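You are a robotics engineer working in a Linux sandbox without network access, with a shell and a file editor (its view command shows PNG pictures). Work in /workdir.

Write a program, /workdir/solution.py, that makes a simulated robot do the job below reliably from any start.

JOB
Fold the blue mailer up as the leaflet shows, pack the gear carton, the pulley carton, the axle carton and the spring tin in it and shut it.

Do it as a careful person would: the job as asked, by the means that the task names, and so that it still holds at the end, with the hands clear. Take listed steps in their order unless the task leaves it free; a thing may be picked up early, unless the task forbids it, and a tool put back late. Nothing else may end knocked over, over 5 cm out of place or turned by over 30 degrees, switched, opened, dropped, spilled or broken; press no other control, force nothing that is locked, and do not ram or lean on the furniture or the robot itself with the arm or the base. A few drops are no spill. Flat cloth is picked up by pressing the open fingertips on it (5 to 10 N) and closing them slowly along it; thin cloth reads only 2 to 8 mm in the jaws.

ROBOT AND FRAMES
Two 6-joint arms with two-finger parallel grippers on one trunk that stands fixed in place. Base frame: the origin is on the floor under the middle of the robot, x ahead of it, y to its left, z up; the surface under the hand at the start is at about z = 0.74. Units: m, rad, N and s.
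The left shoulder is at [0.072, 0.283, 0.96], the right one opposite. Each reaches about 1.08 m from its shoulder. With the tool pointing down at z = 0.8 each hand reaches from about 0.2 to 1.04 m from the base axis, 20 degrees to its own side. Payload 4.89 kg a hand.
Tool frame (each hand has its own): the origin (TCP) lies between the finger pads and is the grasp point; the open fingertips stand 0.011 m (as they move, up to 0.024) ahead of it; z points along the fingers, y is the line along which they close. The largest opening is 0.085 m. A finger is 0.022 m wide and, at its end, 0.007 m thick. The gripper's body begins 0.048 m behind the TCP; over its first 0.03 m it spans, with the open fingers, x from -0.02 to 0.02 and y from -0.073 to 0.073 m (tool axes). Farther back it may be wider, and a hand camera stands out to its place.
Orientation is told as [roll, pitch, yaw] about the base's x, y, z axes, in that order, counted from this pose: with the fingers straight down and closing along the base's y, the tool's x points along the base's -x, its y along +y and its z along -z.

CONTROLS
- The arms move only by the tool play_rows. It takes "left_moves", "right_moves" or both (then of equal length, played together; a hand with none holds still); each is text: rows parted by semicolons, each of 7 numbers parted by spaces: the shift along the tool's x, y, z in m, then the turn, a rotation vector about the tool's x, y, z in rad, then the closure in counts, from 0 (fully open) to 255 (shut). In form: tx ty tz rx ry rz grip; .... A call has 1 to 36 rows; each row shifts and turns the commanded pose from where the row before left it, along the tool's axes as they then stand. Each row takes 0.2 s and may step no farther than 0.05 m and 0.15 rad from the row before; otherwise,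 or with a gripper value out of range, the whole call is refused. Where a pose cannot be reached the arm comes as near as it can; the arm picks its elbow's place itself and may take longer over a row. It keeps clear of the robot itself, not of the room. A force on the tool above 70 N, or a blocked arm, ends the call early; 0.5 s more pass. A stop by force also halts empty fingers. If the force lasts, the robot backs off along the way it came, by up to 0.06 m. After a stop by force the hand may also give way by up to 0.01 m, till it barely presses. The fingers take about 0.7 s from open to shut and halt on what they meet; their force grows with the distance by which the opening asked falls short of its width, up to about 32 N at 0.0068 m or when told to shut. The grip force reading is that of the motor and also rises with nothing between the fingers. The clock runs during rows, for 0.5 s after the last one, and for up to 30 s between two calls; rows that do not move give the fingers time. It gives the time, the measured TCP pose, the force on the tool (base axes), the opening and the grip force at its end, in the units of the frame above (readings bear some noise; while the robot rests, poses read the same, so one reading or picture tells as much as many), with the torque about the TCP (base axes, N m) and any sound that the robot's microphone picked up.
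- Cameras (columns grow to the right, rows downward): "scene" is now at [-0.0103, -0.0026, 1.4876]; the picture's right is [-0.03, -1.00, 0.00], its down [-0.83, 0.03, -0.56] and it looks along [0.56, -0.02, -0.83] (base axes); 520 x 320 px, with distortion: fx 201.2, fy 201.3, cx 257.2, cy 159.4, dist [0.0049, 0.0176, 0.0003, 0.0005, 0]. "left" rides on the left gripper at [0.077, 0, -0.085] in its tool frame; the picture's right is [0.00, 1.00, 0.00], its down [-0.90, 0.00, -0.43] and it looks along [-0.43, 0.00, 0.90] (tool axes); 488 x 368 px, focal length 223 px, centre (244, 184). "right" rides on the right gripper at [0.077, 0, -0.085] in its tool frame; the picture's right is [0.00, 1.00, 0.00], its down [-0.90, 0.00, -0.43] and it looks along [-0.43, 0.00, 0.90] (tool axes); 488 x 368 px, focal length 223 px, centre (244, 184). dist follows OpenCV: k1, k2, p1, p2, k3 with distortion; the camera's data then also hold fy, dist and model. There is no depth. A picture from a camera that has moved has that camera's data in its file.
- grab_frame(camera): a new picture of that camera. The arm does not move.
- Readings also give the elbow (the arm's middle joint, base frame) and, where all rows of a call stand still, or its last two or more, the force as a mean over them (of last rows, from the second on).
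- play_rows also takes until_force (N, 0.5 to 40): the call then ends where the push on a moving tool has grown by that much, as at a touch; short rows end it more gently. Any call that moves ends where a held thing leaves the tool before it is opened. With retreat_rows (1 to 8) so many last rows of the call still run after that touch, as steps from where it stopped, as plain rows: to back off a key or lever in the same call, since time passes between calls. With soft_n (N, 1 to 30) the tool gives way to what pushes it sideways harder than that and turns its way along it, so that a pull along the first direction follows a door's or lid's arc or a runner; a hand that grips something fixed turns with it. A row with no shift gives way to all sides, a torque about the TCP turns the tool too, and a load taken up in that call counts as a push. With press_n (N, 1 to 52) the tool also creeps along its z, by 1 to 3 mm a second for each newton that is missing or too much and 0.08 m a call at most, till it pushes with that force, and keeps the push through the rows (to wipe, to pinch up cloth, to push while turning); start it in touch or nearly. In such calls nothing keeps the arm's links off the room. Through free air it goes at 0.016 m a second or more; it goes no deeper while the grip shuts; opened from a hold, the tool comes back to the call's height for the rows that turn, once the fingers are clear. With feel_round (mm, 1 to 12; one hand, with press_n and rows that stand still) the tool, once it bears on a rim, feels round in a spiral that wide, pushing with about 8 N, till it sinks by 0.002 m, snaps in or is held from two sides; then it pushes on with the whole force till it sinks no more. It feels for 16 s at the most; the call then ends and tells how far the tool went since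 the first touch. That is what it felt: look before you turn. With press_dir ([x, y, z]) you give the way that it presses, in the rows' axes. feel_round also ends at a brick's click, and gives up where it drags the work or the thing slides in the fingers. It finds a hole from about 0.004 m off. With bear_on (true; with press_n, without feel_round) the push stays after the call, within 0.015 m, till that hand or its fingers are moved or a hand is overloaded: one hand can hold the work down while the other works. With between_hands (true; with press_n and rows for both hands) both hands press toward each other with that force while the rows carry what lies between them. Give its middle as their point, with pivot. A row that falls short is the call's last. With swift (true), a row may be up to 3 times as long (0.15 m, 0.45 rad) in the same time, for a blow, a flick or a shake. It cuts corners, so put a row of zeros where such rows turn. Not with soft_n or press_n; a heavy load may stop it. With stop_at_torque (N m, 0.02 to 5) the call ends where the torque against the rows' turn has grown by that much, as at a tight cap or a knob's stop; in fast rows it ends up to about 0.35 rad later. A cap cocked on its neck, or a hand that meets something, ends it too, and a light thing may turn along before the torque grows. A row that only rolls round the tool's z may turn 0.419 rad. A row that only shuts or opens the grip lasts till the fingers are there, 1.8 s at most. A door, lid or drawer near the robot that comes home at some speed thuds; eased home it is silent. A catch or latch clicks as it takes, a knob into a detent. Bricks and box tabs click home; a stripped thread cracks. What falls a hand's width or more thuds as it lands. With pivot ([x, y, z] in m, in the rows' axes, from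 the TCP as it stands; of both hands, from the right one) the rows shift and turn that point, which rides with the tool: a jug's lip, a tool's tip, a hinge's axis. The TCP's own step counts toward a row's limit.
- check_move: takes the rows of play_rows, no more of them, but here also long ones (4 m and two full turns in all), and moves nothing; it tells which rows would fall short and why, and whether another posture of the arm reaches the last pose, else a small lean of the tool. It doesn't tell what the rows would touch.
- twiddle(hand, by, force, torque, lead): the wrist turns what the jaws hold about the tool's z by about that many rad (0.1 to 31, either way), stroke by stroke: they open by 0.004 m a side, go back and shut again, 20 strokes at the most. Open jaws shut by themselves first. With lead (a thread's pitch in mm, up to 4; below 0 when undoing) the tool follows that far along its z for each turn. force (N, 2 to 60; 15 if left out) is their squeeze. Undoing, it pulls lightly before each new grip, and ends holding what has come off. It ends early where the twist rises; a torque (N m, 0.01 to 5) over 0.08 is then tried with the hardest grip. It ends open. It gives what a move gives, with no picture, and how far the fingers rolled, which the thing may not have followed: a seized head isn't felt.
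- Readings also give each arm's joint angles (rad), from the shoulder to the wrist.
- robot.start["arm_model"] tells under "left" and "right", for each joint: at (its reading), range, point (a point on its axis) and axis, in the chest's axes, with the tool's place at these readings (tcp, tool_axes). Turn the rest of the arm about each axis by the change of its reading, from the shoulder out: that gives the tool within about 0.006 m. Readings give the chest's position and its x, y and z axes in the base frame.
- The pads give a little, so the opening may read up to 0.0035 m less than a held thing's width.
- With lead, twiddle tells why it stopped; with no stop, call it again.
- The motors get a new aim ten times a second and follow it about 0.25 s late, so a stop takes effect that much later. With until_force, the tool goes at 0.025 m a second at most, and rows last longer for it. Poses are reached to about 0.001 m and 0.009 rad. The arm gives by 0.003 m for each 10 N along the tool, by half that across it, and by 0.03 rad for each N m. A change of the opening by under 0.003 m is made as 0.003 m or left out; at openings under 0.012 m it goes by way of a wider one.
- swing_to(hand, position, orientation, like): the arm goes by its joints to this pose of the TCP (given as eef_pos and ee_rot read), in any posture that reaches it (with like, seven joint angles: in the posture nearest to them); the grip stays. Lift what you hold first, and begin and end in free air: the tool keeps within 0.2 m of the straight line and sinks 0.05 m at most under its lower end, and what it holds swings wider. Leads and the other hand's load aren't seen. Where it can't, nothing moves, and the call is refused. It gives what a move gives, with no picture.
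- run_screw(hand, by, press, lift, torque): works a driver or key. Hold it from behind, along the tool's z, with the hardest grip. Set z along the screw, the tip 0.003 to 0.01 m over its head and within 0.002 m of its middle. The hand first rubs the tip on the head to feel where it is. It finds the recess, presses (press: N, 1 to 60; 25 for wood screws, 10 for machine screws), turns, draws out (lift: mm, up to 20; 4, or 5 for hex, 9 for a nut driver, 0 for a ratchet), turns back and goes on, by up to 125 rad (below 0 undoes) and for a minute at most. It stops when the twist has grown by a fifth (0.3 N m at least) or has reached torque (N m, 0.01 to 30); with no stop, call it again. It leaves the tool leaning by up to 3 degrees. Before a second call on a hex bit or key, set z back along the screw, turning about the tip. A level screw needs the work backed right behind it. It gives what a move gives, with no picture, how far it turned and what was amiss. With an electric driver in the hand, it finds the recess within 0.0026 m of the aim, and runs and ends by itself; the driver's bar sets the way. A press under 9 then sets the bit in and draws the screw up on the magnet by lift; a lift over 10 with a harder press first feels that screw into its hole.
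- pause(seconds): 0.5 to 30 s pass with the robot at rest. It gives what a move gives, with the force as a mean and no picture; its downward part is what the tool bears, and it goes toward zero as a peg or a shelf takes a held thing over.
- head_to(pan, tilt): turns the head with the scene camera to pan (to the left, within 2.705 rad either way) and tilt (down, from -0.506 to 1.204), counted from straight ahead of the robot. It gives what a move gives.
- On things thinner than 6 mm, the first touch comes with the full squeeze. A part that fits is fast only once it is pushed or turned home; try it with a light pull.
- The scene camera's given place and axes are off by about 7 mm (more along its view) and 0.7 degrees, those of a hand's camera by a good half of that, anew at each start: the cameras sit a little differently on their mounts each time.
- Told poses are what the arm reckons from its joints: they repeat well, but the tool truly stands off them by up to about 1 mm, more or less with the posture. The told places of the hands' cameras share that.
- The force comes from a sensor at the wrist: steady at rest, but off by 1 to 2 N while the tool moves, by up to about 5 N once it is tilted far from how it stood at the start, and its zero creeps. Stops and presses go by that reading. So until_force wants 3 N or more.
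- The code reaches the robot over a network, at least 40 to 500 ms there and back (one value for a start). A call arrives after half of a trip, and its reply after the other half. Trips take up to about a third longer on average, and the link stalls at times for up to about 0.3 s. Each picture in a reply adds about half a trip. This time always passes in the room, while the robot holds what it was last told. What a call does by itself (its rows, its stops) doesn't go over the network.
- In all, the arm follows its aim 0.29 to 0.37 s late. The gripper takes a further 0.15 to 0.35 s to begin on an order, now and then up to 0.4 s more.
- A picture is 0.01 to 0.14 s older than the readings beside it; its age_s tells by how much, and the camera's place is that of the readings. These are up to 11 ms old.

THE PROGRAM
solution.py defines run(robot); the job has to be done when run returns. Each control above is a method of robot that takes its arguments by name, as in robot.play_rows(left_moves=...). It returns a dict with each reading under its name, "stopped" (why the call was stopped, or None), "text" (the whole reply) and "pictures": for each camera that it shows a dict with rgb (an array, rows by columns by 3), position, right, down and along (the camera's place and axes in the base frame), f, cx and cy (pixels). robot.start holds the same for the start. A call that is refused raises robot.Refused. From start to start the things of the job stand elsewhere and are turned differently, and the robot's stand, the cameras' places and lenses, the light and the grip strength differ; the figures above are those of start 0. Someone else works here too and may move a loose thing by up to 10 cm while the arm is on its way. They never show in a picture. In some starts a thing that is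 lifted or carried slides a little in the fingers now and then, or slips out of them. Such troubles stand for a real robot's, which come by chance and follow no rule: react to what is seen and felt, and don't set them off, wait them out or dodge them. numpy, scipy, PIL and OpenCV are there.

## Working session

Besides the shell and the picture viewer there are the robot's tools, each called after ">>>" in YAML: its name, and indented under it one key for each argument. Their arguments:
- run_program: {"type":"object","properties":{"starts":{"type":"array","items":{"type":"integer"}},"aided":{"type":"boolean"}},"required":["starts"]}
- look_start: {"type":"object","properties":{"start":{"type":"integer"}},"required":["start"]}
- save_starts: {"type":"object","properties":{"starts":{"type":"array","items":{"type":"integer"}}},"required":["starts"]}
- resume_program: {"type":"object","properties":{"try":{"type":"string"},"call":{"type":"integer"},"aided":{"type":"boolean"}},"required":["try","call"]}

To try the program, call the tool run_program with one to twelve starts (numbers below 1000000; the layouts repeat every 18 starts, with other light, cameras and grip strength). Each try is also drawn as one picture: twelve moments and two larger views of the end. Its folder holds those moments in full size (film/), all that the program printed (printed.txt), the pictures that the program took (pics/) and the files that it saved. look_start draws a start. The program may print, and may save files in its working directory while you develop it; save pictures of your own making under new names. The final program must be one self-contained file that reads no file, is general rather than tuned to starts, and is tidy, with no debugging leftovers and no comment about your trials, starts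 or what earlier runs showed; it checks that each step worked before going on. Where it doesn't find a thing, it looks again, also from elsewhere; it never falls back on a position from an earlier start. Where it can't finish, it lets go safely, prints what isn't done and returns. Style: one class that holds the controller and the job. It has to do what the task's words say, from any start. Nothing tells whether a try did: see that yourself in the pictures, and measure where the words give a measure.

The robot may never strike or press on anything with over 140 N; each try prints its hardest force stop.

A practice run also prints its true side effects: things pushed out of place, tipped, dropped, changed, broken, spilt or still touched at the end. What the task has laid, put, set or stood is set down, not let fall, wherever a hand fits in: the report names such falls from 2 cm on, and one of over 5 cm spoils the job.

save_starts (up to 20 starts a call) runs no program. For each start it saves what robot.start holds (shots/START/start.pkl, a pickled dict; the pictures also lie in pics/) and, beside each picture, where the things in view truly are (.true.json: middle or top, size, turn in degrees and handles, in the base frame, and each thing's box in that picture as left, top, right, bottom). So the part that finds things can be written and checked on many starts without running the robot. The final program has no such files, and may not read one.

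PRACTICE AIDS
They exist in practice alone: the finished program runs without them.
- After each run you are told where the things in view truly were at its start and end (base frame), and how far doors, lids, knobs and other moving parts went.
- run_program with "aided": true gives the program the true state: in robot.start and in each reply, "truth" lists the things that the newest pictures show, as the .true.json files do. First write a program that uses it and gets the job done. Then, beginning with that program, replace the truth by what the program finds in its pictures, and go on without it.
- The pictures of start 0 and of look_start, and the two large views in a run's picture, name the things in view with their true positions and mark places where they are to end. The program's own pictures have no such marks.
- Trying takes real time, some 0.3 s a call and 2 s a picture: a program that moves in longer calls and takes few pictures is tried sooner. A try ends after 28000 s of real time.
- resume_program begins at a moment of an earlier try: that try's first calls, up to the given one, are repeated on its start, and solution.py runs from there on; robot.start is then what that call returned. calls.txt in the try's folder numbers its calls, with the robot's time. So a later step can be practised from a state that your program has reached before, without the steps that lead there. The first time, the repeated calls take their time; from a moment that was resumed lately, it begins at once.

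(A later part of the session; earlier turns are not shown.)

```bash
cd /workdir; cat src/e_fold.py
```

```text
    # ---------------------------------------------------------------- holding

    def hold_panel(self):
        """The left hand presses the flat left side on the table."""
        axes = pointing(180, -30)
        self.move(LEFT, self.pose((-178, 0, 120), axes, 70), self.pose((-178, 0, 25), axes, 70))
        if self.touch_down(LEFT, 30) > 14:
            raise RuntimeError("the fingertips came down on something")
        self.bear_down(LEFT, 45)

    def wall_grip(self, side, x=45, lean=20):
        """Where and how the hand of this side pinches the front wall."""
        return self.card_point("front", x * side, -98), pointing(90 - 90 * side, lean * side)

    def pinch_wall(self, side, *where):
        hand, (grip, axes) = HAND[side], self.wall_grip(side, *where)
        self.move(hand, self.pose(grip + (30 * side, 0, 92), axes, 35))
        self.move(hand, self.pose(grip, axes, 35), step=25)
        self.move(hand, self.pose(grip, axes), rows=6)
        if self.opening(hand) > 6:
            raise RuntimeError("the jaws did not close on the front wall")

    def hold_wall(self, side, force, *where):
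        """The hand of this side pinches the front wall and presses it down."""
        self.pinch_wall(side, *where)
        self.bear_down(HAND[side], force)
        if self.tip(HAND[side])[2] < 22:
            raise RuntimeError("the front wall is not in the jaws")

    def hold_rim(self):
        """The right hand presses on the rim of the right wall, clear of the lid."""
        axes, offset = pointing(0, 17), (-3, 0, 0)
        self.move(RIGHT, self.pose((135, -5, 125), axes, 50, offset), self.pose((109.5, -5, 78), axes, 50, offset))
        if self.touch_down(RIGHT, 20) < 62:
            raise RuntimeError("the fingertips missed the rim")
        self.bear_down(RIGHT, 25)

    def let_go(self):
        self.stage = None
        while self.holds:
            hand, _ = self.holds.popitem()
            self.settle(hand)
            if self.goal[hand].width < 30:
                self.set_jaws(hand, 30)
            self.rise(hand, 150)
            self.perch(hand)

    # ---------------------------------------------------------------- front and back walls

    def lift_back(self):
        """Lifts the lid by the edge of its left wing, and so bends the back wall up."""
        x, offset, inward = -119, (0, 5.5, 0), vec(sin(20), -cos(20), 0)

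        def arc(angle, radius):
            return vec(x, 61.5 + radius * cos(angle), 1.5 + radius * sin(angle))

        def on_edge(angle, radius, depth, lean=0.0):
            axes = pointing(np.interp(angle, [10, 60], [20, 0]), -np.interp(angle, [0, 30], [0, 10]), lean)
            return self.pose(arc(angle, radius) - depth * vec(0, sin(lean), cos(lean)), axes, 0, offset)

        def on_face(angle, radius):
            axes = pointing(0, -10, np.interp(angle, [90, 120], [15, 0]))
            return self.pose(arc(angle, radius) + 1.5 * vec(0, sin(angle), -cos(angle)), axes, 0, offset)

        edge = self.card_point("left wing", x, 229.5)
        self.expected = {"back": 67, "lid": 16}
        self.move(RIGHT, self.in_reach(RIGHT, self.pose((x + 40, 120, max(150, edge[2] + 130)), pointing(0))))
        if edge[2] < 18:
            ground = self.land(RIGHT, vec(x, 229, 0) - 6 * inward, pointing(20), offset)
            self.feel_edge(RIGHT, inward, 7)
            radius = self.tip(RIGHT, offset)[1] - 61.5
            self.move(RIGHT, *[on_edge(angle, radius - 3 - max(angle - 10, 0) / 10, 2 + angle / 10)
                               for angle in (1, 2, 4, 6, 8, 10, 13, 16, 20, 24, 28, *[31] * 16)])
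            self.move(RIGHT, *[on_edge(angle, radius + out, depth)
                               for angle, out, depth in ((24, 2, 4), (18, 8, 5), (10, 6, 8), (7, 3, 8), (0, 2, 1 - ground))], step=10)
            self.feel_edge(RIGHT, inward, 4.5, first=2.5)
            start, radius = 2.4, self.tip(RIGHT, offset)[1] - 63.5
        else:
            start, radius = heading(edge[1:] - (61.5, 1.5)), min(np.hypot(edge[1] - 61.5, edge[2] - 1.5) - 1, 166)
            self.move(RIGHT, on_edge(start, radius + 12, -50), on_edge(start, radius + 12, 8), on_edge(start, radius, 8), step=20)
        self.move(RIGHT, *[on_edge(angle, radius, 8, np.interp(angle, [15, 55], [0, 15]))
                           for angle in (3.4, 5.4, 7.4, 10.4, 14.4, 19.4, 25.4, 31.4, 37.4, 46, 52, 58, 66) if angle > start])
        self.move(RIGHT, *[on_face(angle, radius - 7 - (angle - 66) / 20) for angle in (72, 80, 90, 100, 110, 120, 130, 140)], step=15)
        self.pause(5)
        self.move(RIGHT, *[on_face(angle, radius - 10) for angle in (125, 110, 95, 80, 68)])
        self.move(RIGHT, *[self.in_reach(RIGHT, self.pose(point, pointing(0))) for point in ((x - 30, 125, 270), (-60, 60, 290))])

    def raise_front(self):
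        """Lifts the front wall by its edge, then bends it far over so that it springs back upright."""
        x, offset, axes = -85, (0, -5.5, 0), pointing(0)

        def arc(angle, radius):
            return vec(x, -61.5 - radius * cos(angle), 1.5 + radius * sin(angle))

        def on_edge(angle, radius, depth):
            return self.pose(arc(angle, radius) - (0, 0, depth), axes, 0, offset)

        def on_face(angle, inward=0.0):
            point = arc(angle, 52) + vec(inward, -1.5 * sin(angle), -1.5 * cos(angle))
            return self.pose(point, pointing(0, 0, -np.interp(angle, [70, 110], [0, 15])), 0, offset)

        start = self.state["front"]
        self.expected = {"front": 90, "left front ear": -23, "right front ear": -23}
        self.move(RIGHT, self.pose((x, -135, 120), axes, 0, offset))
        if start < 8:
            ground = self.land(RIGHT, (x, -130), axes, offset)
            self.feel_edge(RIGHT, vec(0, 1, 0), 14)
            radius = -66 - self.tip(RIGHT, offset)[1]
            self.move(RIGHT, *[on_edge(angle, radius, 2 + angle / 20) for angle in range(3, 40, 3)], *[on_edge(39, radius, 4)] * 12)
            self.move(RIGHT, on_edge(30, 66, 4), on_edge(15, 70, 4), self.pose((x, -130, ground + 1.5), axes, 0, offset))
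            start = 0
        else:
            self.move(RIGHT, on_edge(max(min(start, 70), 12), 78, 13), step=20)
        self.move(RIGHT, *[on_edge(angle, np.interp(angle, [12, 50], [62, 61]), np.interp(angle, [12, 50], [13, 9]))
                           for angle in (12, 16, 20, 25, 30, 35, 40, 45, 50) if angle > start])
        self.move(RIGHT, on_edge(np.clip(start, 60, 69), 62, 9), on_edge(70, 63, 10), on_face(80), on_face(90),
                  *[on_face(angle, np.interp(angle, [100, 140], [0, 15])) for angle in (100, 110, 120, 130, 140, 150, 162)], rows=2)
        self.pause(7)
        self.move(RIGHT, *[on_face(angle) for angle in (140, 120, 100, 80)],
                  self.pose((x, -100, 60), axes, 0, offset), self.pose((x, -100, 130), axes, 0, offset))

    def press_back(self):
        """Reaches behind the lid and bends the back wall far over, so that it springs back upright."""
        x, offset = -70, (0, 5.5, 0)

        def on_face(angle, lean):
            point = (x, 61.5 + 52 * cos(angle) + 1.5 * sin(angle), 1.5 + 52 * sin(angle) - 1.5 * cos(angle))
            return self.pose(point, pointing(0, 0, lean), 0, offset)

        def above(y, z, lean):
            return self.in_reach(RIGHT, self.pose((x, y, z), pointing(0, 0, lean)))

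        self.expected = {"back": 91, "lid": 13, "front": 88, "left back ear": -17, "right back ear": -17}
        self.move(RIGHT, self.pose((100, -60, 290), pointing(0)), above(20, 285, 0), above(150, 270, 0), above(150, 150, 25),
                  self.pose((x, 115, 50), pointing(0, 0, 38), 0, offset), on_face(60, 40))
        self.move(RIGHT, *[on_face(angle, np.interp(angle, [75, 90, 110, 125], [40, 32, 18, 5]))
                           for angle in (70, 80, 90, 100, 115, 125, 135, 145, 153, 162)], rows=2)
        self.pause(7)
        self.move(RIGHT, on_face(140, 5), on_face(120, 15), on_face(100, 30), on_face(80, 40),
                  self.pose((x, 130, 60), pointing(0, 0, 35)), above(150, 150, 20), above(130, 280, 0),
                  self.pose((120, 0, 290), pointing(0)))

    def straighten_lid(self):
        """Pinches the right wing and bends the lid back, so that it stands upright and leaves room for the hands."""
        def at(back, lid, width=0.0, twist=0.0, up=70.0):
            tilt = back + lid - 90
            point = (125 + 0.18 * (up - 70), 61.5 + 63 * cos(back) - up * sin(tilt), 1.5 + 63 * sin(back) + up * cos(tilt))
            return self.pose(point, pointing(0, 10, twist - tilt), width)

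        back, lid = self.state["back"], self.state["lid"]
        self.expected = {"back": 87, "lid": 0}
        self.move(RIGHT, self.pose((160, -30, 280), pointing(0), 70), at(back, lid, 70, up=190), at(back, lid, 70, up=71))
        self.move(RIGHT, at(back, lid, up=71), rows=6)
        self.move(RIGHT, at(85, lid - 8, twist=8, up=67), at(85, -5, twist=9, up=66), *[at(85, -13, twist=10, up=66)] * 12, step=10)
        self.move(RIGHT, at(90, -3, up=67), *[at(99, 2, twist=3, up=68)] * 5, at(90, 0, up=69), step=10)
        self.move(RIGHT, at(90, 0, 50), rows=5)
        self.move(RIGHT, at(90, 0, 50, up=150))

    # ---------------------------------------------------------------- ears and side walls

    @staticmethod
    def ear_contact(side, end, fold, back_off=0.0):
        """Where the shut fingertips are, and the tool's axes, when they have pushed an ear to an angle."""
        along, normal = vec(side * cos(fold), -end * sin(fold), 0), vec(side * sin(fold), end * cos(fold), 0)
        if end < 0:
            azimuth, lean_x, lean_y = -90, np.interp(fold, [0, 90, 150], [10, 14, 5]), np.interp(fold, [100, 145], [0, 9])
        else:
            azimuth, lean_x, lean_y = (np.interp(fold, [0, 30, 60, 90], values)
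                                       for values in ([0, -30, -60, -90], [38, 33, 16, 6], [0, -14, -22, -16]))
        axes = pointing(azimuth if side > 0 else 180 - azimuth, side * lean_x, lean_y)
        corners = np.array([(a * x, b * y, -z) for x, y, z in ((11, 5.5, 0), (7.5, 12, 9.5), (11, 5.5, 30), (7.5, 12, 30))
                            for a in (1, -1) for b in (1, -1)])
        hinge = vec(105 * side, 61.5 * end, np.interp(fold, [0, 100], [34, 16]))
        stand_off = CARD / 2 - (corners @ axes.T @ normal).min()
        return hinge + np.interp(fold, [30, 90], [41, 45]) * along + stand_off * normal - back_off * axes[:, 2], axes

    def fold_ear(self, side, end):
        """Sweeps an ear far into the box, so that it springs back square to its wall."""
        hand, wall = HAND[side], "back" if end > 0 else "front"

        def at(fold, back_off=0.0):
            return self.pose(*self.ear_contact(side, end, fold, back_off))

        self.expected = {f"{hand} {wall} ear": 89}
        start = min(self.state[f"{hand} {wall} ear"] - 19, 55)
        start = -36 if start < 0 else start
        if end > 0:
            self.move(hand, self.in_reach(hand, self.pose((235 * side, 105 if start < 0 else 0, 200), pointing(90 - 90 * side, 20 * side))))
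        self.move(hand, at(start, 100), at(start))
        self.move(hand, *[at(fold) for fold in np.linspace(-20, 152, 16) if fold > start], step=10)
        self.pause(6)
        self.move(hand, at(130), at(110), at(90), at(72), at(72, 90))

    def roll_side(self, side):
        """Stands the outer wall up by the side's edge, then closes the jaws over it to roll the inner wall in."""
        hand, axes, inward = HAND[side], pointing(-90), vec(-side, 0, 0)
        facing = np.sign(axes[:, 1] @ inward)

        def chain(outer, rolled, along):
            """The point (|x|, z) on the inner wall's outside, for the outer wall's angle and the sum of the next two."""
            angles = vec(outer, outer + min(0.7 * rolled, 97), outer + rolled, outer + rolled - 90)
            return vec(108, 1.5) + vec(cos(angles), sin(angles)) @ (63.3, 6.9, along, 1.5)

        def at(point, face=5.5, depth=0.0, width=0.0):
            return self.pose((side * point[0], 0, point[1] - depth), axes, width, (0, facing * (face + width / 2), 0))

        height = self.card_point(f"{hand} inner wall", 238.5 * side, 0)[2]
        self.expected = {f"{hand} outer wall": 89.6, f"{hand} rim": 92, f"{hand} inner wall": 87}
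        self.move(hand, at((255, 130)))
        if height < 10:
            ground = self.land(hand, (245 * side, 0), axes, (0, 5.5 * facing, 0))
            self.feel_edge(hand, inward, 6)
            self.state["x"], self.state["y"], _ = self.to_base(vec(self.tip(hand, (0, 5.5 * facing, 0))[0] - 239 * side, 0, 0))
            self.move(hand, *[at(chain(outer, rolled, 61.5) - (2.4, 0.5 - ground)) for outer, rolled in (
                (1, 2), (2, 5), (3, 9), (3, 14), (3, 20), (3, 27), (3, 34), (3, 42), (3, 50))])
            self.pause(6)
            self.move(hand, *[at(chain(3, rolled, 61.5) - (0.7, -ground)) for rolled in (40, 30, 20)], at((245, 24)), at((247, 4)), step=10)
            height = 0
        else:
            self.move(hand, at((255, np.clip(height - 22, 4, 70))))
        lift = [(chain(outer, rolled, 61.5), 11.5, 20)
                for outer, rolled in ((0, 21), (3, 27), (6, 35), (10, 43), (14, 51), (18, 59), (22, 68))]
        lift += [(chain(outer, 70, 51), 11.5, 9.5) for outer in (30, 40, 50)]
        self.move(hand, *[at(*where) for where in lift if where[0][1] > min(height, 90)],
                  *[at(chain(outer, 72, 40)) for outer in (60, 70, 80, 86, 91)], step=10)
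        self.move(hand, at(chain(89, 75, 40), width=10), *[at(chain(89, 76, 40 + 0.17 * width), 0, 0, width)
                                                         for width in (20, 30, 40, 50, 60, 70)], rows=4)
        for rolled in (90, 105, 120, 132, 144, 152, 159):
            point = chain(90, rolled, np.interp(rolled, [132, 159], [52, 61]))
            self.move(hand, at(point, 0, 0, np.interp(rolled, [105, 144], [118, 110]) - point[0]), rows=6)
            if self.force(hand)[2] > 20:
                raise RuntimeError(f"the {hand} inner wall jams")
        for _ in range(4):
            for width in (22, 17, 12):
                self.move(hand, at((109.8 - width, 7), 0, 0, width), rows=6)
            self.move(hand, at((104.5, 7), 0), rows=8)
            if self.opening(hand) < 12:
                break
        self.move(hand, self.pose((104.5 * side, 0, 7), axes, 30), rows=5)
        self.move(hand, self.pose((104.5 * side, 0, 110), axes, 30))
        self.move(hand, self.pose((101 * side, 0, 100), axes), self.pose((101 * side, 0, 76), axes), rows=4)
        self.touch_down(hand)
        self.shift(hand, (0, 0, -10.5), step=1)
        self.rise(hand, 120)

    # ---------------------------------------------------------------- the lid

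    def on_lid(self, lid, x, up, forward=0.0):
        """A point given from the lid's crease, along the lid and out of its inner face, for its lean from upright."""
        crease = self.card_point("back", 0, 124.5)
        return vec(x, crease[1] - up * sin(lid) - forward * cos(lid), crease[2] + up * cos(lid) - forward * sin(lid))

    def lid_lean(self):
        return self.state["back"] + self.state["lid"] - 90

    def fold_wing(self, side):
        """One finger pushes the wing round; then the jaws squeeze wing and lid together."""
        hand, lid = HAND[side], max(self.lid_lean(), 1)
        axes, front = turn(x=lid) @ pointing(90 + 90 * side, 62 * side), turn(x=lid) @ (0, -1, 0)
        facing = np.sign(axes[:, 1] @ front)
        corners = np.array([(a * x, facing * y, -z) for x, y, z in ((11, 0, 0), (11, 5.5, 0), (7.5, 12, 9.5)) for a in (1, -1)])

        def at(x, forward, width, back_off=0.0):
            return self.pose(self.on_lid(lid, side * x, 50, forward) - back_off * axes[:, 2], axes, width, (0, facing * width / 2, 0))

        def on_wing(fold, radius, width, give=0.0):
            stand_off = CARD / 2 - (corners @ axes.T @ (vec(side * sin(fold), 0, 0) - cos(fold) * front)).min()
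            return at(97 + radius * cos(fold) + stand_off * sin(fold), give + radius * sin(fold) - stand_off * cos(fold), width)

        start = self.state[f"{hand} wing"]
        self.expected = {f"{hand} wing": 92.5}
        self.move(hand, self.in_reach(hand, self.pose((225 * side, 50, 220), pointing(-90 - 45 * side, 20 * side), 60)))
        if start < 20:
            behind = 50 * sin(lid - self.lid_lean()) + 20
            self.move(hand, at(135, -behind - 2, 60, 60), at(132, -behind, 60))
        else:
            pose = on_wing(min(start, 90) - 15, 42, 62)
            self.move(hand, pose._replace(tcp=pose.tcp - 80 * pose.axes[:, 2]), pose)
        self.move(hand, *[on_wing(fold, np.interp(fold, [0, 45, 100], [35, 38, 42]), 60, np.interp(fold, [0, 8, 45, 100], [0, 6, 7, 5]))
                          for fold in (0, 8, 16, 25, 35, 45, 55, 70, 85, 100) if start < 20 or fold > min(start, 90)], step=6)
        for fold in (112, 124, 134, 143, 151, 158):
            width = 42 * sin(fold) + 4.5 + np.interp(fold, [112, 135], [6, 1])
            self.move(hand, on_wing(fold, 42, width, np.interp(fold, [100, 134], [5, 0])), rows=6)
        self.pause(6)
        self.move(hand, on_wing(140, 42, 38), on_wing(120, 42, 50), on_wing(95, 42, 62), rows=5)
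        pose = on_wing(80, 42, 62)
        self.move(hand, pose, pose._replace(tcp=pose.tcp - 80 * pose.axes[:, 2]),
                  self.in_reach(hand, self.pose((225 * side, 20, 220), pointing(-90 - 45 * side, 20 * side), 62)))

    def crease_tuck(self):
        """Pinches the tuck flap and creases it while taking the lid back, which also opens the box for packing."""
        def at(lid, tuck, twist=0.0, width=0.0, along=38.0):
            point = self.on_lid(lid, 0, 119.7) + along * vec(0, -sin(lid + tuck), cos(lid + tuck))
            return self.pose(point, pointing(180, 0, -(lid + tuck + twist)), width)

        lid, tuck = self.lid_lean(), self.state["tuck"]
        self.expected = {"lid": 58.6 - self.state["back"], "tuck": 50.6}
        self.move(LEFT, self.in_reach(LEFT, self.pose((-170, -40, 300), pointing(200), 70)), at(lid, tuck, 0, 70, 110), at(lid, tuck, 0, 70, 40))
        self.move(LEFT, at(lid, tuck, along=40), rows=6)
        path = [at(*angles) for angles in ((-3, 12, 14), (-12, 28, 10), (-30, 50, 6), (-48, 72, 4), (-62, 88, 3)) if angles[1] > tuck + 5]
        self.move(LEFT, at(lid, tuck, 8, along=37), *path, step=8)
        self.pause(6)
        self.move(LEFT, at(-48, 70), at(-34, 52), step=10)
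        self.move(LEFT, at(-34, 52, 0, 50), rows=5)
        self.move(LEFT, at(-34, 52, 0, 50, 110), self.in_reach(LEFT, self.pose((-120, 0, 290), pointing(200), 50)))

    def shut_lid(self):
        """A finger on the tuck flap brings the lid down and steers the flap behind the front wall; then it presses the lid home."""
        def at(lid, tuck, stand_off):
            angle = lid + tuck
            lean = np.interp(angle, [20, 90, 170], [18, 0, -25])
            along, face = (35, 5.5) if angle + lean < 90 else (24, -5.5)
            point = (self.on_lid(lid, 0, 119.7) + along * vec(0, -sin(angle), cos(angle))
                     + (CARD / 2 + stand_off) * vec(0, cos(angle), sin(angle)) + face * vec(0, cos(lean), -sin(lean)))
            return self.pose(point, pointing(180, 0, lean))

        lid, tuck, axes = self.lid_lean(), self.state["tuck"], pointing(180)
        self.expected = {"lid": 181 - self.state["back"], "tuck": 88}
        if lid < 70:
            behind = at(lid, tuck, 14)
            self.move(LEFT, self.in_reach(LEFT, self.pose((-110, -20, 290), axes)),
                      self.in_reach(LEFT, behind._replace(tcp=behind.tcp + (0, 0, 55))), behind)
            path = ((lid + 5, tuck, 0), (-10, 53, -1), (5, 55, -1), (18, 68, -1.5), (30, 80, -2), (38, 90, -3), (45, 100, -4),
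                    (50, 108, -5), (55, 114, -5), (62, 115, -5), (69, 112, -4), (76, 106, -3))
            self.move(LEFT, *[at(angle, max(fold, tuck), press) for angle, fold, press in path if angle > lid], step=6)
            self.move(LEFT, at(76, 104, 0), at(76, 104, 12), step=4)
        self.move(LEFT, self.pose((0, -75, 125), axes), self.pose((0, -45, 125), axes), self.pose((0, -45, 105), axes))
        self.touch_down(LEFT, 45, 15)
        self.pause(4)
        self.rise(LEFT, 150)
        self.let_go()
```

```bash
cd /workdir; for d in runs/047_start{75,91,92,94,95,98,105,107}; do echo $d; grep -E "^(PRINT|CRASH|END)" $d/log.txt | cut -c1-260; done
```

```text
runs/047_start75
PRINT The mailer is folded, packed and shut.
END sim 1376 {'front': 90, 'back': 91, 'lid': 92, 'low': 90, 'lr': 92, 'liw': 87, 'lw': 93, 'row': 90, 'rr': 93, 'riw': 86, 'rw': 92} {'g': '-55 25 12', 'p': '-59 -25 12', 'a': '41 36 11', 's': '25 -14 12'}
runs/047_start91
PRINT Mishap in raising the front wall: the fold did not stay.
PRINT Mishap in raising the front wall: the fold did not stay.
PRINT Mishap in raising the front wall: the fingertip did not meet the card's edge.
PRINT The mailer is folded, packed and shut.
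END sim 1386 {'front': 89, 'back': 91, 'lid': 92, 'low': 90, 'lr': 89, 'liw': 90, 'lw': 93, 'row': 90, 'rr': 93, 'riw': 86, 'rw': 89} {'g': '-55 29 12', 'p': '-59 -22 12', 'a': '40 36 11', 's': '26 -14 12'}
runs/047_start92
PRINT Mishap in packing the axle carton: the axle carton slipped out of the jaws.
PRINT Mishap in shutting the lid: the fold did not stay.
PRINT The mailer is folded, packed and shut.
END sim 1039 {'lr': 92, 'row': 90, 'rr': 94, 'riw': 86} {'g': '-57 26 12', 'p': '-60 -23 12', 'a': '41 37 11', 's': '24 -16 12'}
runs/047_start94
PRINT Mishap in raising the front wall: the hands did not get through: stopped in row 20 (right hand): the force on the tool passed its limit at 70 N (the readings are from after the stop); the commanded pose is now the measured one.
PRINT Mishap in packing the pulley carton: the pulley carton was not where it had been.
PRINT Mishap in packing the axle carton: the axle carton slipped out of the jaws.
PRINT The mailer is folded, packed and shut.
END sim 1080 {'front': 90, 'back': 91, 'lid': 92, 'low': 90, 'lr': 92, 'liw': 87, 'lw': 92, 'row': 90, 'rr': 93, 'riw': 86, 'rw': 92} {'g': '-54 27 12', 'p': '-58 -23 12', 'a': '44 37 11', 's': '27 -13 12'}
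runs/047_start95
PRINT Mishap in squaring the back wall: the jaws did not close on the axle carton.
PRINT The mailer is folded, packed and shut.
END sim 1357 {'front': 90, 'back': 91, 'lid': 92, 'low': 90, 'lr': 92, 'liw': 87, 'lw': 89, 'row': 90, 'rr': 94, 'riw': 86, 'rw': 94} {'g': '-54 25 13', 'p': '-59 -22 13', 'a': '41 37 12', 's': '26 -13 13'}
runs/047_start98
PRINT Mishap in raising the front wall: the hands did not get through: stopped in row 12 (right hand): the force on the tool passed its limit at 70 N (the readings are from after the stop); the commanded pose is now the measured one.
PRINT Mishap in packing the spring tin: the spring tin slipped out of the jaws.
PRINT Mishap in shutting the lid: the fold did not stay.
PRINT Mishap in shutting the lid: the fold did not stay.
PRINT Mishap in shutting the lid: the fold did not stay.
PRINT The mailer is folded, packed and shut.
END sim 1379 {'front': 90, 'back': 91, 'lid': 92, 'low': 90, 'lr': 93, 'liw': 86, 'lw': 92, 'row': 90, 'rr': 94, 'riw': 86, 'rw': 92} {'g': '-57 24 12', 'p': '-61 -24 12', 'a': '40 35 11', 's': '24 -15 12'}
runs/047_start105
PRINT The mailer is folded, packed and shut.
END sim 1220 {'front': 89, 'back': 91, 'lid': 91, 'low': 90, 'lr': 93, 'liw': 87, 'lw': 94, 'row': 90, 'rr': 93, 'riw': 86, 'rw': 93} {'g': '-55 26 12', 'p': '-59 -24 12', 'a': '41 36 11', 's': '26 -14 12'}
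runs/047_start107
PRINT The mailer is folded, packed and shut.
END sim 1037 {'front': 90, 'back': 91, 'lid': 92, 'low': 90, 'lr': 91, 'liw': 89, 'lw': 89, 'row': 90, 'rr': 93, 'riw': 86, 'rw': 94} {'g': '-56 30 13', 'p': '-58 -23 13', 'a': '38 36 12', 's': '27 -12 13'}
```

```bash
cd /workdir; cat dev/harness.py; for s in 94 98; do d=runs/047_start$s; n=$(grep -n "^PRINT Mishap in raising the front wall: the hands" $d/log.txt | head -1 | cut -d: -f1); sed -n "$((n-14)),$((n+6))p" $d/log.txt | cut -c1-260; echo; done
```

```text
# ======================================================================== dev harness
import pickle, time, os, sys, glob, traceback, builtins, resource
cv2.setNumThreads(1)
TRUE={'front':'front wall','back':'back wall','lid':'lid','tuck':'tuck flap'}
for h_ in SIDE: TRUE.update({f'{h_} front ear':f'{h_} front ear',f'{h_} back ear':f'{h_} back ear',f'{h_} outer wall':f'{h_} outer wall',f'{h_} rim':f'{h_} wall top',f'{h_} inner wall':f'{h_} inner wall',f'{h_} wing':f'{h_} lid wing'})
SHORT={k:(''.join(w[0] for w in k.split()) if ' ' in k else k) for k in TRUE}
LOG=open('log.txt','w')
def log(*a): builtins.print(*a,file=LOG,flush=True)
def print(*a): log('PRINT',*a)
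def fm(v,k=0): return ' '.join('%.*f'%(k,x) for x in v)
class Dev(MailerJob):
    OVERRIDE=False; RESUME=None; STOP=None; WATCH=()
    def __init__(s,robot):
        s.n=0; s.fits=[]; s.truth={}; s.fresh={}; s.pics=0; s.recs=[]; s.what=''; s.t0=time.time()
        super().__init__(robot); s.take(robot.start); s.first=robot.start
    def take(s,r):
        for x in r.get('truth') or []: s.truth[x['name']]=x; s.fresh[x['name']]=s.n
    def note(s,r):
        s.n+=1; s.take(r)
        for l in r['text'].split('\n'):
            if l.startswith('heard') or 'reach' in l or 'would' in l: log('   !',l[:170])
        return super().note(r)
    def play(s,paths,**o):
        st=super().play(paths,**o); hand=list(paths)[0]; p,_=s.measured(hand); ot=HAND[-SIDE[hand]]
        fr=[f.name for f in traceback.extract_stack()[:-1] if f.name not in('move','play','shift','<lambda>','once')][-1]
        log('#%d'%s.n,fr,hand[0].upper(),fm(s.tip(hand),1),'e',fm((p-s.goal[hand].tcp)@s.frame[0],1),'F',fm(s.force(hand)),'w%.0f'%s.opening(hand),'o',fm(s.force(ot)),'' if 'as much as was asked' in st else st[:110])
        if fr in s.WATCH and s.truth and abs(s.tip(hand)[0])<140:
            s.look(SCENE,LEFT,RIGHT); t=s.true_state(); m=s.truth['blue mailer']
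            log('  T',' '.join('%s=%.0f'%(SHORT.get(k,k),v) for k,v in t.items() if not k.startswith(ot)),'z%.0f'%(1000*m['centre'][2]),'tilt',m.get('tilt'),
                'iw',fm(s.to_mailer(1000*vec(*s.truth.get(f'blue mailer {hand} inner wall',m)['centre']))),'ow',fm(s.to_mailer(1000*vec(*s.truth.get(f'blue mailer {hand} outer wall',m)['centre']))))
        return st
    def true_state(s,age=3):
        t={}
        for k,v in TRUE.items():
            x=s.truth.get('blue mailer '+v)
            if x and s.n-s.fresh['blue mailer '+v]<=age: t[k]=x['now']
        m=s.truth.get('blue mailer')
        if m and s.n-s.fresh['blue mailer']<=age: t.update(x=1000*m['centre'][0],y=1000*m['centre'][1],yaw=s.state['yaw']+wrap(m['yaw']-s.state['yaw']))
        return t
    def look(s,*cams):
        out=[]
        for c in cams:
            v=super().look(c)[0]; v['n']=s.n; v['reply']={k:x for k,x in s.reply.items() if k not in('pictures','truth','text')}; out.append(v)
        return out
    def slim(s,v): return {**{k:x for k,x in v.items() if k not in('rgb','warmth','clear','blue')},'png':cv2.imencode('.png',np.uint8(v['rgb']))[1],'clear':cv2.imencode('.png',np.uint8(v['clear']*255))[1]}
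    def fit(s,*a):
        f=super().fit(*a); s.fits.append(f); return f
    def track(s,views):
        before=dict(s.state); a=(dict(s.expected),); s.fits=[]; t0=time.process_time(); ok=super().track(views); t=s.true_state(); s.share=max(f.share for f in s.fits)
        pickle.dump({'views':[s.slim(v) for v in views],'before':before,'args':a,'after':dict(s.state),'true':t,'what':s.what},open('trk%04d.pkl'%s.n,'wb'))
        err={k:s.state[k]-t[k] for k in t}
        bad={k:e for k,e in err.items() if abs(e)>(3 if k in('x','y') else 2 if k=='yaw' else 12 if 'rim' in k or 'inner' in k else 5)}
        log('TRK #%d'%s.n,'%.1fs'%(time.process_time()-t0),'sh%.2f'%getattr(s,'share',0),'@',fm([s.state[k] for k in('x','y','yaw')]),'err',fm([err.get(k,99) for k in('x','y','yaw')],1),
            ' '.join('%s=%.0f'%(SHORT[k],t.get(k,s.state[k]))+('(%+.0f)'%err[k] if abs(err.get(k,0))>1.5 else '' if k in t else '?') for k in CREASES if abs(t.get(k,0))>2.5 or abs(s.state[k])>2.5),'BAD '+','.join(SHORT.get(k,k) for k in bad) if bad else '','' if ok else 'LOST')
        if s.OVERRIDE: s.state.update({k:t[k] for k in bad})
        return ok
    def item_err(s,name,place):
        x=s.truth.get(name)
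        if not x or s.n-s.fresh[name]>3: return None
        return vec(place[0]-1000*x['centre'][0],place[1]-1000*x['centre'][1],0 if 'tin' in name else wrap(2*(place[2]-x['yaw']))/2)
    def spot_item(s,name,views,centre,half,height=ITEM_HEIGHT):
        p=super().spot_item(name,views,centre,half,height); e=None if p is None else s.item_err(name,p); x=s.truth.get(name)
        if half<500: pickle.dump({'views':[s.slim(v) for v in views],'state':dict(s.state),'args':(name,centre,half,height),'true':x,'items':dict(s.items)},open('itm%04d_%s.pkl'%(s.n,name[0]),'wb'))
        log('ITEM #%d'%s.n,name,'NONE' if p is None else fm(s.to_mailer(vec(*p[:2],0))[:2])+' %.0f'%(p[2]-s.state['yaw']),'' if e is None else 'err '+fm(e,1)+(' BAD' if abs(e).max()>5 else ''),'' if not x else 'tilt%d z%.0f'%(x['tilt'],1000*x['centre'][2]))
        return p
    def release(s,hand,name,width):
        if s.truth:
            s.look(hand); x=s.truth.get(name)
            if x: log('HELD',name,fm((1000*vec(*x['centre'])-s.measured(hand)[0])@s.frame[0],1),'tilt',x['tilt'])
        super().release(hand,name,width)
    def calibrate(s,views,h):
        super().calibrate(views,h); t=s.true_state(99); m=s.truth.get('blue mailer')
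        log('CAL',fm([s.state[k] for k in('x','y','yaw','z')],1),'true',fm([t.get(k,0) for k in('x','y','yaw')]),m and m['foot_top_z'])
        if h<1: pickle.dump([s.slim(v) for v in views],open('survey.pkl','wb'))
    def plan_slide(s,stage,r):
        t0=time.process_time(); w=super().plan_slide(stage,r); log('PLAN',list(s.stages())[-len(stage)],len(w)-1,fm(w[0]),'->',fm(w[-1]),'%.1fs'%(time.process_time()-t0)); return w
    def steps(s):
        def wrapd(i,what,m):
            def f(*a):
                if s.what==what: log('=== again'); return m(*a)
                s.what=what; log('=== %d %s  call %d sim %.0f real %.0f cpu %.0f mem %d'%(i,what,s.n,s.reply['time'],time.time()-s.t0,time.process_time(),resource.getrusage(0).ru_maxrss//1024))
                pickle.dump({k:getattr(s,k) for k in('state','table','items','table_colour','holds','n','stage','expected')}|{'goal':{h:tuple(g) for h,g in s.goal.items()},'i':i,'time':s.reply['time'],'start':{k:s.robot.start[k] for k in('chest position','arm_model')} if not s.RESUME else s.old},open('ck%02d.pkl'%i,'wb'))
                if s.STOP is not None and i>=s.STOP: raise KeyboardInterrupt
                return m(*a)
            return f
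        L=[(w,wrapd(i,w,m),*a) for i,(w,m,*a) in enumerate(super().steps())]
        if s.RESUME:
            c=pickle.load(open(s.RESUME,'rb')); s.old=c['start']; s.robot.start.update(c['start'])
            for k in('state','table','items','table_colour','holds','n','stage','expected'): setattr(s,k,c[k])
            s.goal={h:Pose(*g) for h,g in c['goal'].items()}; L=L[c['i']:]
        return L
def run(robot):
    J=Dev(robot)
    try: J.run()
    except KeyboardInterrupt: pass
    except Exception: log('CRASH',traceback.format_exc()); return
    J.look(SCENE,LEFT,RIGHT); log('END sim %.0f'%J.reply['time'],{SHORT.get(k,k):round(v) for k,v in J.true_state().items()},{k[0]:fm(J.to_mailer(1000*vec(*J.truth[k]['centre']))) for k in ITEMS if k in J.truth})
#63 lift_back R -60.6 60.4 289.5 e -0.6 0.5 -0.5 F -0 1 0 w0 o -1 -3 44 
#64 perch R 169.5 -69.8 199.7 e -0.5 0.1 -0.4 F -0 -0 0 w85 o -1 -4 44 
TRK #67 0.8s sh0.66 @ 376 -198 -73 err -0.2 -0.7 0.1 back=68 lid=15?  
=== 2 raising the front wall  call 67 sim 135 real 278 cpu 15 mem 198
#68 rise L -176.8 -0.9 59.6 e 0.5 -0.4 -88.9 F 1 0 -1 w70 o 0 0 -0 stopped in row 3 (left hand): the held thing left the tool; the commanded pose is now the measured one
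#69 rise L -177.6 -0.8 148.7 e -0.5 -0.2 0.1 F 0 -0 -1 w70 o -0 0 0 
#70 perch L -225.5 -4.7 200.3 e 0.2 -0.1 0.4 F 0 -1 -0 w85 o -1 -0 0 
TRK #73 0.1s sh0.66 @ 375 -197 -73 err -0.8 -0.3 0.2 back=68? lid=15?  
PLAN front wall 6 375 -197 -73 -> 435 -137 -83 4.7s
#74 park L -429.3 191.4 299.0 e -0.6 0.0 -1.0 F 0 -0 -0 w0 o -0 0 -0 
#75 park R 331.5 -71.6 300.1 e -0.1 -0.6 0.1 F 0 0 0 w0 o 1 -1 0 
#76 drag_flat L -190.1 0.1 27.8 e -0.2 0.1 -0.2 F 1 -0 -0 w0 o 0 1 0 
#77 drag_flat R 190.3 -1.5 28.1 e 0.3 -1.4 0.1 F 1 -0 0 w0 o 0 -0 -0 
#78 drag_flat L -215.4 110.6 2.6 e 15.4 4.5 -165.4 F -1 -0 3 w0 o 0 0 2 stopped in row 20 (right hand): the force on the tool passed its limit at 70 N (the readings are from after th
PRINT Mishap in raising the front wall: the hands did not get through: stopped in row 20 (right hand): the force on the tool passed its limit at 70 N (the readings are from after the stop); the commanded pose is now the measured one.
#79 set_jaws L -213.8 110.6 3.2 e 1.6 0.0 0.7 F 1 -1 2 w13 o -0 1 1 
#80 retreat L -214.8 111.5 72.9 e 0.9 0.6 0.4 F 0 -0 -0 w13 o -0 0 1 
#81 retreat L -215.6 110.8 200.0 e 0.1 -0.1 0.4 F 0 -1 -0 w13 o 0 0 2 
#82 set_jaws R 151.7 13.0 3.1 e 0.3 0.1 0.4 F 0 -0 3 w13 o 0 -0 0 
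#83 retreat R 150.9 13.7 71.7 e -0.2 0.6 -1.0 F 0 0 -0 w13 o 1 -0 0 
#84 retreat R 150.6 13.4 200.5 e -0.5 0.3 -0.5 F -0 0 -0 w13 o 0 -0 0 

#66 lift_back R -60.4 60.1 289.4 e -0.2 0.0 -0.6 F -0 0 -0 w0 o 10 -5 43 
#67 perch R 164.8 -13.9 199.6 e 0.1 -0.2 -0.5 F -1 -0 -0 w85 o 11 -6 43 
TRK #70 0.7s sh0.74 @ 357 -140 -92 err 1.0 -0.3 -0.2 back=67 lid=17?  
=== 2 raising the front wall  call 70 sim 162 real 312 cpu 15 mem 198
#71 rise L -177.8 -0.8 56.4 e -2.8 -0.8 -88.8 F 1 -0 -1 w69 o -1 -1 0 stopped in row 3 (left hand): the held thing left the tool; the commanded pose is now the measured one
#72 rise L -175.0 0.0 145.3 e 0.0 0.0 0.1 F 1 -0 -1 w69 o -1 -0 0 
#73 perch L -169.7 -69.5 200.5 e 0.3 0.5 0.4 F -0 0 0 w85 o -2 -0 0 
TRK #76 0.1s sh0.74 @ 357 -140 -92 err 1.0 0.1 -0.1 back=67? lid=16  
PLAN front wall 8 357 -140 -92 -> 437 -150 -87 4.3s
#77 park L -470.2 51.6 299.8 e -0.7 -0.5 -0.2 F 0 -0 0 w0 o -1 -0 0 
#78 park R 392.6 62.6 300.8 e -0.4 -0.4 0.8 F -1 0 -0 w0 o -0 -0 0 
#79 drag_flat L -190.6 -0.6 28.2 e -0.5 -0.5 0.2 F 0 0 1 w0 o -1 1 -0 
#80 drag_flat R 189.4 -1.2 29.3 e -0.6 -1.1 1.3 F 0 1 -1 w0 o 0 0 1 
#81 drag_flat L -190.3 10.9 3.1 e -11.5 -52.3 -164.9 F 0 1 1 w0 o -0 -1 4 stopped in row 12 (right hand): the force on the tool passed its limit at 70 N (the readings are from after th
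PRINT Mishap in raising the front wall: the hands did not get through: stopped in row 12 (right hand): the force on the tool passed its limit at 70 N (the readings are from after the stop); the commanded pose is now the measured one.
#82 set_jaws L -190.0 10.0 3.2 e 0.2 -0.9 0.2 F 0 -1 4 w12 o -1 -0 4 
#83 retreat L -190.1 10.1 72.3 e 0.1 -1.3 -0.7 F -0 -0 -0 w13 o -0 -0 3 
#84 retreat L -190.3 10.0 199.8 e -0.1 -1.4 -0.9 F -0 -0 -0 w13 o -0 -0 3 
#85 set_jaws R 189.5 11.7 2.6 e -0.0 0.2 0.3 F -0 -1 5 w12 o -0 -0 -0 
#86 retreat R 189.2 11.5 71.6 e -0.4 -0.1 -0.7 F -0 1 -1 w13 o -0 -0 0 
#87 retreat R 189.1 10.8 200.0 e -0.6 -0.9 -0.7 F -0 1 -0 w13 o -0 -0 0 
```

```bash
cd /workdir; for f in runs/04[3-7]_*/log.txt; do awk -v f=$f '/^=== [0-9]/{st=$2} /^PLAN/{pl=$0} /drag_flat/{ if ($0 ~ /stopped/) {print f, st, pl, "STOP", $22,$23,$24,$25,$26,$27; c=0} else {c++; if (c%3==0) print f, st, pl, "ok"} }' $f; done | cut -c1-150 | awk '{print}' | sed 's/runs\///; s/\/log.txt//' | awk '{k=$2; if ($0 ~ /STOP/) {print; s[k]++} else o[k]++} END {for (k in o) print k, o[k], s[k]}'; cat runs/047_start98/calls.txt | sed -n 79,83p | cut -c1-1500; ls runs/047_start98 | head -50
```

```text
047_start73 2 PLAN front wall 10 380 -434 -97 -> 460 -334 -92 4.2s STOP row 23 (right hand): the force
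047_start73 2 PLAN front wall 11 414 -386 -108 -> 494 -276 -78 4.3s STOP row 21 (right hand): the force
047_start94 2 PLAN front wall 6 375 -197 -73 -> 435 -137 -83 4.7s STOP row 20 (right hand): the force
047_start98 2 PLAN front wall 8 357 -140 -92 -> 437 -150 -87 4.3s STOP row 12 (right hand): the force
1 25 
2 24 4
79 185.4 s play_rows
80 189.4 s play_rows
81 192.5 s play_rows
82 194.6 s play_rows
83 196.0 s play_rows
calls.txt
ck00.pkl
ck01.pkl
ck02.pkl
ck03.pkl
ck04.pkl
ck05.pkl
ck06.pkl
ck07.pkl
ck08.pkl
ck09.pkl
ck10.pkl
ck11.pkl
ck12.pkl
ck13.pkl
ck14.pkl
ck15.pkl
ck16.pkl
ck17.pkl
ck18.pkl
ck19.pkl
film
film.png
itm0097_a.pkl
itm0097_g.pkl
itm0097_p.pkl
itm0097_s.pkl
itm0416_g.pkl
itm0418_g.pkl
itm0435_g.pkl
itm0445_g.pkl
itm0449_p.pkl
itm0451_p.pkl
itm0469_g.pkl
itm0469_p.pkl
itm0479_g.pkl
itm0479_p.pkl
itm0487_g.pkl
itm0487_p.pkl
itm0495_g.pkl
itm0495_p.pkl
itm0499_a.pkl
itm0501_a.pkl
itm0519_a.pkl
itm0519_g.pkl
itm0519_p.pkl
itm0529_a.pkl
itm0529_g.pkl
itm0529_p.pkl
itm0533_s.pkl
```

```bash
cd /workdir; d=runs/047_start93; grep -vE "^#[0-9]+ (retreat|set_jaws|park|rise|perch|land|feel_edge|touch_down)" $d/log.txt | cut -c1-200 | sed -n '1,95p'
```

```text
=== 0 finding the blank  call 0 sim 0 real 0 cpu 0 mem 86
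#7 survey L -17.7 93.4 300.3 e -0.3 -0.4 0.3 F -0 -0 1 w0 o 0 0 -0 
#9 survey L -35.9 48.5 300.3 e 0.4 -0.2 0.3 F -0 0 0 w0 o 0 0 -0 
#11 survey L 27.1 158.1 109.9 e -0.0 0.2 -0.1 F -1 -1 0 w0 o -0 -0 0 
#13 survey L 87.4 202.0 110.5 e -0.0 -0.2 0.5 F 0 -0 0 w0 o 0 -1 0 
#16 survey R -37.8 53.9 299.7 e -0.2 -0.2 -0.3 F -0 -0 0 w0 o 0 -0 -0 
#18 survey R -12.2 96.0 300.0 e 0.1 0.1 0.0 F -1 -1 -0 w0 o 0 -0 -0 
#20 survey R -67.4 -17.4 110.3 e -0.2 -0.2 0.3 F -0 -0 0 w0 o 0 -1 -0 
#22 survey R -68.4 -93.1 110.1 e -0.1 -1.0 0.1 F 0 1 0 w0 o -0 -1 -0 
CAL 667.7 -99.3 22.3 743.3 true 668 -99 22 [0.74, 0.743]
#25 survey R 0.5 0.7 26.2 e 0.4 0.7 1.2 F -0 -0 0 w0 o -0 1 -0 
CAL 667.7 -99.3 22.3 739.9 true 668 -99 22 [0.74, 0.743]
ITEM #27 gear carton -257 171 -18 err -0.3 -1.3 0.0 tilt0 z749
ITEM #27 axle carton -163 326 110 err -0.3 -0.3 -1.0 tilt0 z748
ITEM #27 spring tin -62 354 -38 err -0.3 -0.3 0.0 tilt0 z749
ITEM #27 pulley carton -232 309 64 err -0.3 0.7 1.0 tilt0 z749
=== 1 lifting the back wall  call 27 sim 58 real 94 cpu 6 mem 181
TRK #30 0.1s sh0.70 @ 669 -99 22 err 0.7 0.2 0.5   
PLAN back wall 18 669 -99 22 -> 569 -159 -58 7.7s
#31 drag_flat L 0.0 204.7 28.0 e -0.0 -0.2 -0.0 F 1 0 0 w0 o 0 0 0 
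#32 drag_flat R -2.0 -95.7 25.6 e -1.9 -0.6 -2.4 F -0 0 0 w0 o 0 -0 0 
#33 drag_flat L 85.5 103.6 167.9 e -0.2 0.4 -0.1 F -0 -0 0 w0 o -1 0 -1 
TRK #36 1.0s sh0.65 @ 657 -154 -3 err -0.0 -0.1 -0.2   
PLAN back wall 13 657 -154 -3 -> 567 -154 -58 6.8s
#39 drag_flat L 0.9 204.5 27.1 e 0.8 -0.4 -0.9 F 0 0 1 w0 o -0 0 0 
#40 drag_flat R 189.6 1.1 28.8 e -0.5 1.2 0.8 F -0 0 -0 w0 o 1 -0 -0 
#41 drag_flat L 97.6 105.6 166.9 e 0.1 -0.4 -1.1 F 1 1 -1 w0 o 0 -0 -1 
TRK #44 0.9s sh0.65 @ 645 -209 -30 err -0.3 -0.1 -0.3   
PLAN back wall 0 645 -209 -30 -> 645 -209 -30 0.0s
TRK #51 0.1s sh0.69 @ 645 -209 -30 err 0.1 -0.1 -0.2   
#52 hold_panel L -177.6 -0.2 24.4 e 0.4 -0.2 -0.5 F 0 1 2 w69 o 1 -0 -0 
#54 bear_down L -177.6 -0.7 7.3 e 1.4 -0.8 -3.0 F -2 2 39 w77 o 1 -0 -0 
TRK #57 0.1s sh0.65 @ 646 -209 -30 err 0.6 -0.2 -0.2   
#58 lift_back R -79.0 120.6 150.2 e 0.1 0.6 0.2 F 0 -0 0 w0 o -1 2 43 
#63 lift_back R -119.5 209.4 81.5 e 0.5 1.9 0.8 F -1 5 1 w0 o 0 1 43 
#64 lift_back R -120.3 237.7 0.1 e 0.6 -0.1 0.2 F -0 1 1 w0 o -3 1 43 
#67 lift_back R -118.8 131.9 144.7 e 0.2 -0.7 -0.1 F -2 3 1 w0 o -2 2 44 
#68 lift_back R -118.5 -51.7 102.7 e 0.5 -0.1 -0.3 F -0 1 1 w0 o -0 2 44 
#70 lift_back R -118.6 126.8 144.7 e 0.3 -0.2 -0.2 F -1 0 -0 w0 o 0 1 44 
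#71 lift_back R -59.5 60.3 290.1 e 0.5 0.3 0.1 F -0 -0 -0 w0 o -0 2 44 
TRK #75 0.7s sh0.69 @ 645 -210 -30 err 0.8 -0.1 0.6 back=69 lid=14?  
=== 2 raising the front wall  call 75 sim 188 real 366 cpu 25 mem 204
TRK #81 0.1s sh0.72 @ 645 -210 -31 err 0.6 -0.3 0.5 back=69? lid=15?  
PLAN front wall 8 645 -210 -31 -> 565 -150 -61 4.7s
   ! left hand out of reach, approached as far as the arm can: row 1 (row 1: the arm would meet the other arm; short by 0.005 m and 0.0 rad)
PRINT Mishap in raising the front wall: the left hand did not get through: out of reach.
TRK #91 0.1s sh0.74 @ 644 -210 -30 err 0.4 -0.2 0.5 back=69? lid=15?  
   ! left hand out of reach, approached as far as the arm can: row 2 (row 2: the arm would meet the other arm; short by 0.037 m and 0.0 rad)
PRINT Mishap in raising the front wall: the left hand did not get through: out of reach.
TRK #101 0.1s sh0.73 @ 644 -210 -31 err 0.4 -0.3 0.5 back=69? lid=14?  
ITEM #106 gear carton -328 5 37 err -0.3 -2.3 2.0 tilt0 z749
ITEM #106 pulley carton -422 108 115 err -0.3 -1.3 -1.0 tilt0 z749
ITEM #106 axle carton -394 175 165 err 0.7 -0.3 1.0 tilt0 z748
ITEM #106 spring tin -357 273 15 err -0.3 0.7 0.0 tilt0 z749
=== again
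TRK #109 0.1s sh0.67 @ 645 -210 -30 err 0.7 0.4 0.7 back=69? lid=14?  
PLAN front wall 8 645 -210 -30 -> 565 -150 -65 4.2s
#110 pick L -326.8 8.0 152.7 e 0.9 1.8 -2.1 F 1 -1 0 w84 o 0 0 -0 
ITEM #112 gear carton -328 7 34 err -0.3 -1.3 0.0 tilt0 z749
#113 pick L -328.0 9.2 93.1 e 0.3 2.1 -1.7 F 1 -0 -0 w84 o -0 -0 0 
ITEM #114 gear carton -327 7 34 err 0.7 -2.3 0.0 tilt0 z749
#115 pick L -327.0 9.4 30.7 e -0.1 2.7 -2.1 F 0 0 -0 w84 o -0 0 -0 
#118 carry L -326.9 9.3 20.5 e 0.0 2.6 -2.0 F 1 0 -1 w70 o 0 0 -0 
#119 carry L -326.4 8.5 103.4 e 0.5 1.8 -1.6 F 1 1 -2 w70 o -0 0 -0 
#120 carry L -358.4 7.8 103.3 e 0.2 2.2 -1.7 F 0 0 -1 w70 o -0 0 -0 
#121 carry L -358.5 8.4 18.7 e 0.1 2.8 -1.3 F 2 0 -0 w70 o 0 0 -0 
#123 carry L -358.7 8.3 0.6 e 0.0 2.8 -0.3 F 0 0 1 w70 o 0 0 -0 
HELD gear carton -0.0 -0.1 -8.1 tilt 0
#126 release L -358.4 7.6 93.3 e 0.2 2.0 0.0 F 1 2 -0 w77 o 0 0 -0 
ITEM #127 gear carton -358 7 34 err -0.3 -1.3 0.0 tilt0 z749
PLAN front wall 12 645 -210 -30 -> 525 -130 -65 4.5s
#129 pick L -357.8 6.7 154.7 e 0.4 -0.1 0.0 F 1 -0 0 w84 o -0 -0 -0 
ITEM #131 gear carton -358 7 34 err -0.3 -1.3 0.0 tilt0 z749
#132 pick L -358.2 6.3 95.0 e -0.0 -0.5 0.3 F 1 0 -0 w84 o 0 0 -0 
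ITEM #133 gear carton -358 7 34 err -0.3 -1.3 0.0 tilt0 z749
#134 pick L -357.8 6.7 32.3 e 0.4 -0.1 -0.4 F 1 0 0 w84 o 0 0 -1 
#137 carry L -358.3 6.8 22.5 e -0.1 -0.0 0.0 F -0 -1 -2 w70 o 0 0 -1 
#138 carry L -358.3 7.2 105.2 e -0.1 0.4 0.2 F 1 -0 -1 w70 o 0 -0 -0 
#139 carry L -402.8 2.6 105.5 e 0.4 -0.0 0.5 F 1 -0 -1 w70 o 0 0 -1 
#140 carry L -402.6 2.4 20.9 e 0.6 -0.1 0.9 F 0 0 -1 w70 o 0 -0 -0 
#142 carry L -402.7 2.3 2.8 e 0.4 -0.3 -0.3 F 0 -0 -0 w70 o 0 -0 -0 
HELD gear carton -0.8 1.6 -10.3 tilt 0
#145 release L -403.0 2.3 95.3 e 0.2 -0.2 -0.2 F 1 0 -1 w77 o -0 -0 -0 
ITEM #146 gear carton -403 3 34 err -0.3 -1.3 0.0 tilt0 z749
PLAN front wall 13 645 -210 -30 -> 515 -120 -65 4.6s
#148 drag_flat L -189.9 -0.1 27.3 e 0.1 -0.1 -0.7 F 1 0 0 w0 o -0 0 -1 
#149 drag_flat R 189.6 0.1 27.8 e -0.4 0.2 -0.2 F -0 0 -0 w0 o 1 1 -0 
#150 drag_flat L -271.3 68.6 167.4 e 0.2 0.5 -0.6 F 1 -0 -0 w0 o 0 0 -1 
TRK #153 0.7s sh0.66 @ 580 -181 -47 err -0.1 -0.1 0.1 back=64? lid=11?  
PLAN front wall 7 580 -181 -47 -> 510 -121 -67 4.2s
#156 drag_flat L -189.6 -0.2 28.4 e 0.5 -0.2 0.4 F -1 0 -0 w0 o 0 0 -0 
#157 drag_flat R 189.9 0.6 28.2 e -0.1 0.5 0.2 F 0 0 0 w0 o -0 0 -1 
#158 drag_flat L -277.6 52.2 168.5 e -0.2 0.0 0.5 F 1 -0 -1 w0 o -0 0 -1 
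TRK #161 0.7s sh0.74 @ 525 -132 -62 err -0.2 -0.4 0.4 back=63? lid=10?  
PLAN front wall 1 525 -132 -62 -> 515 -132 -67 4.4s
```

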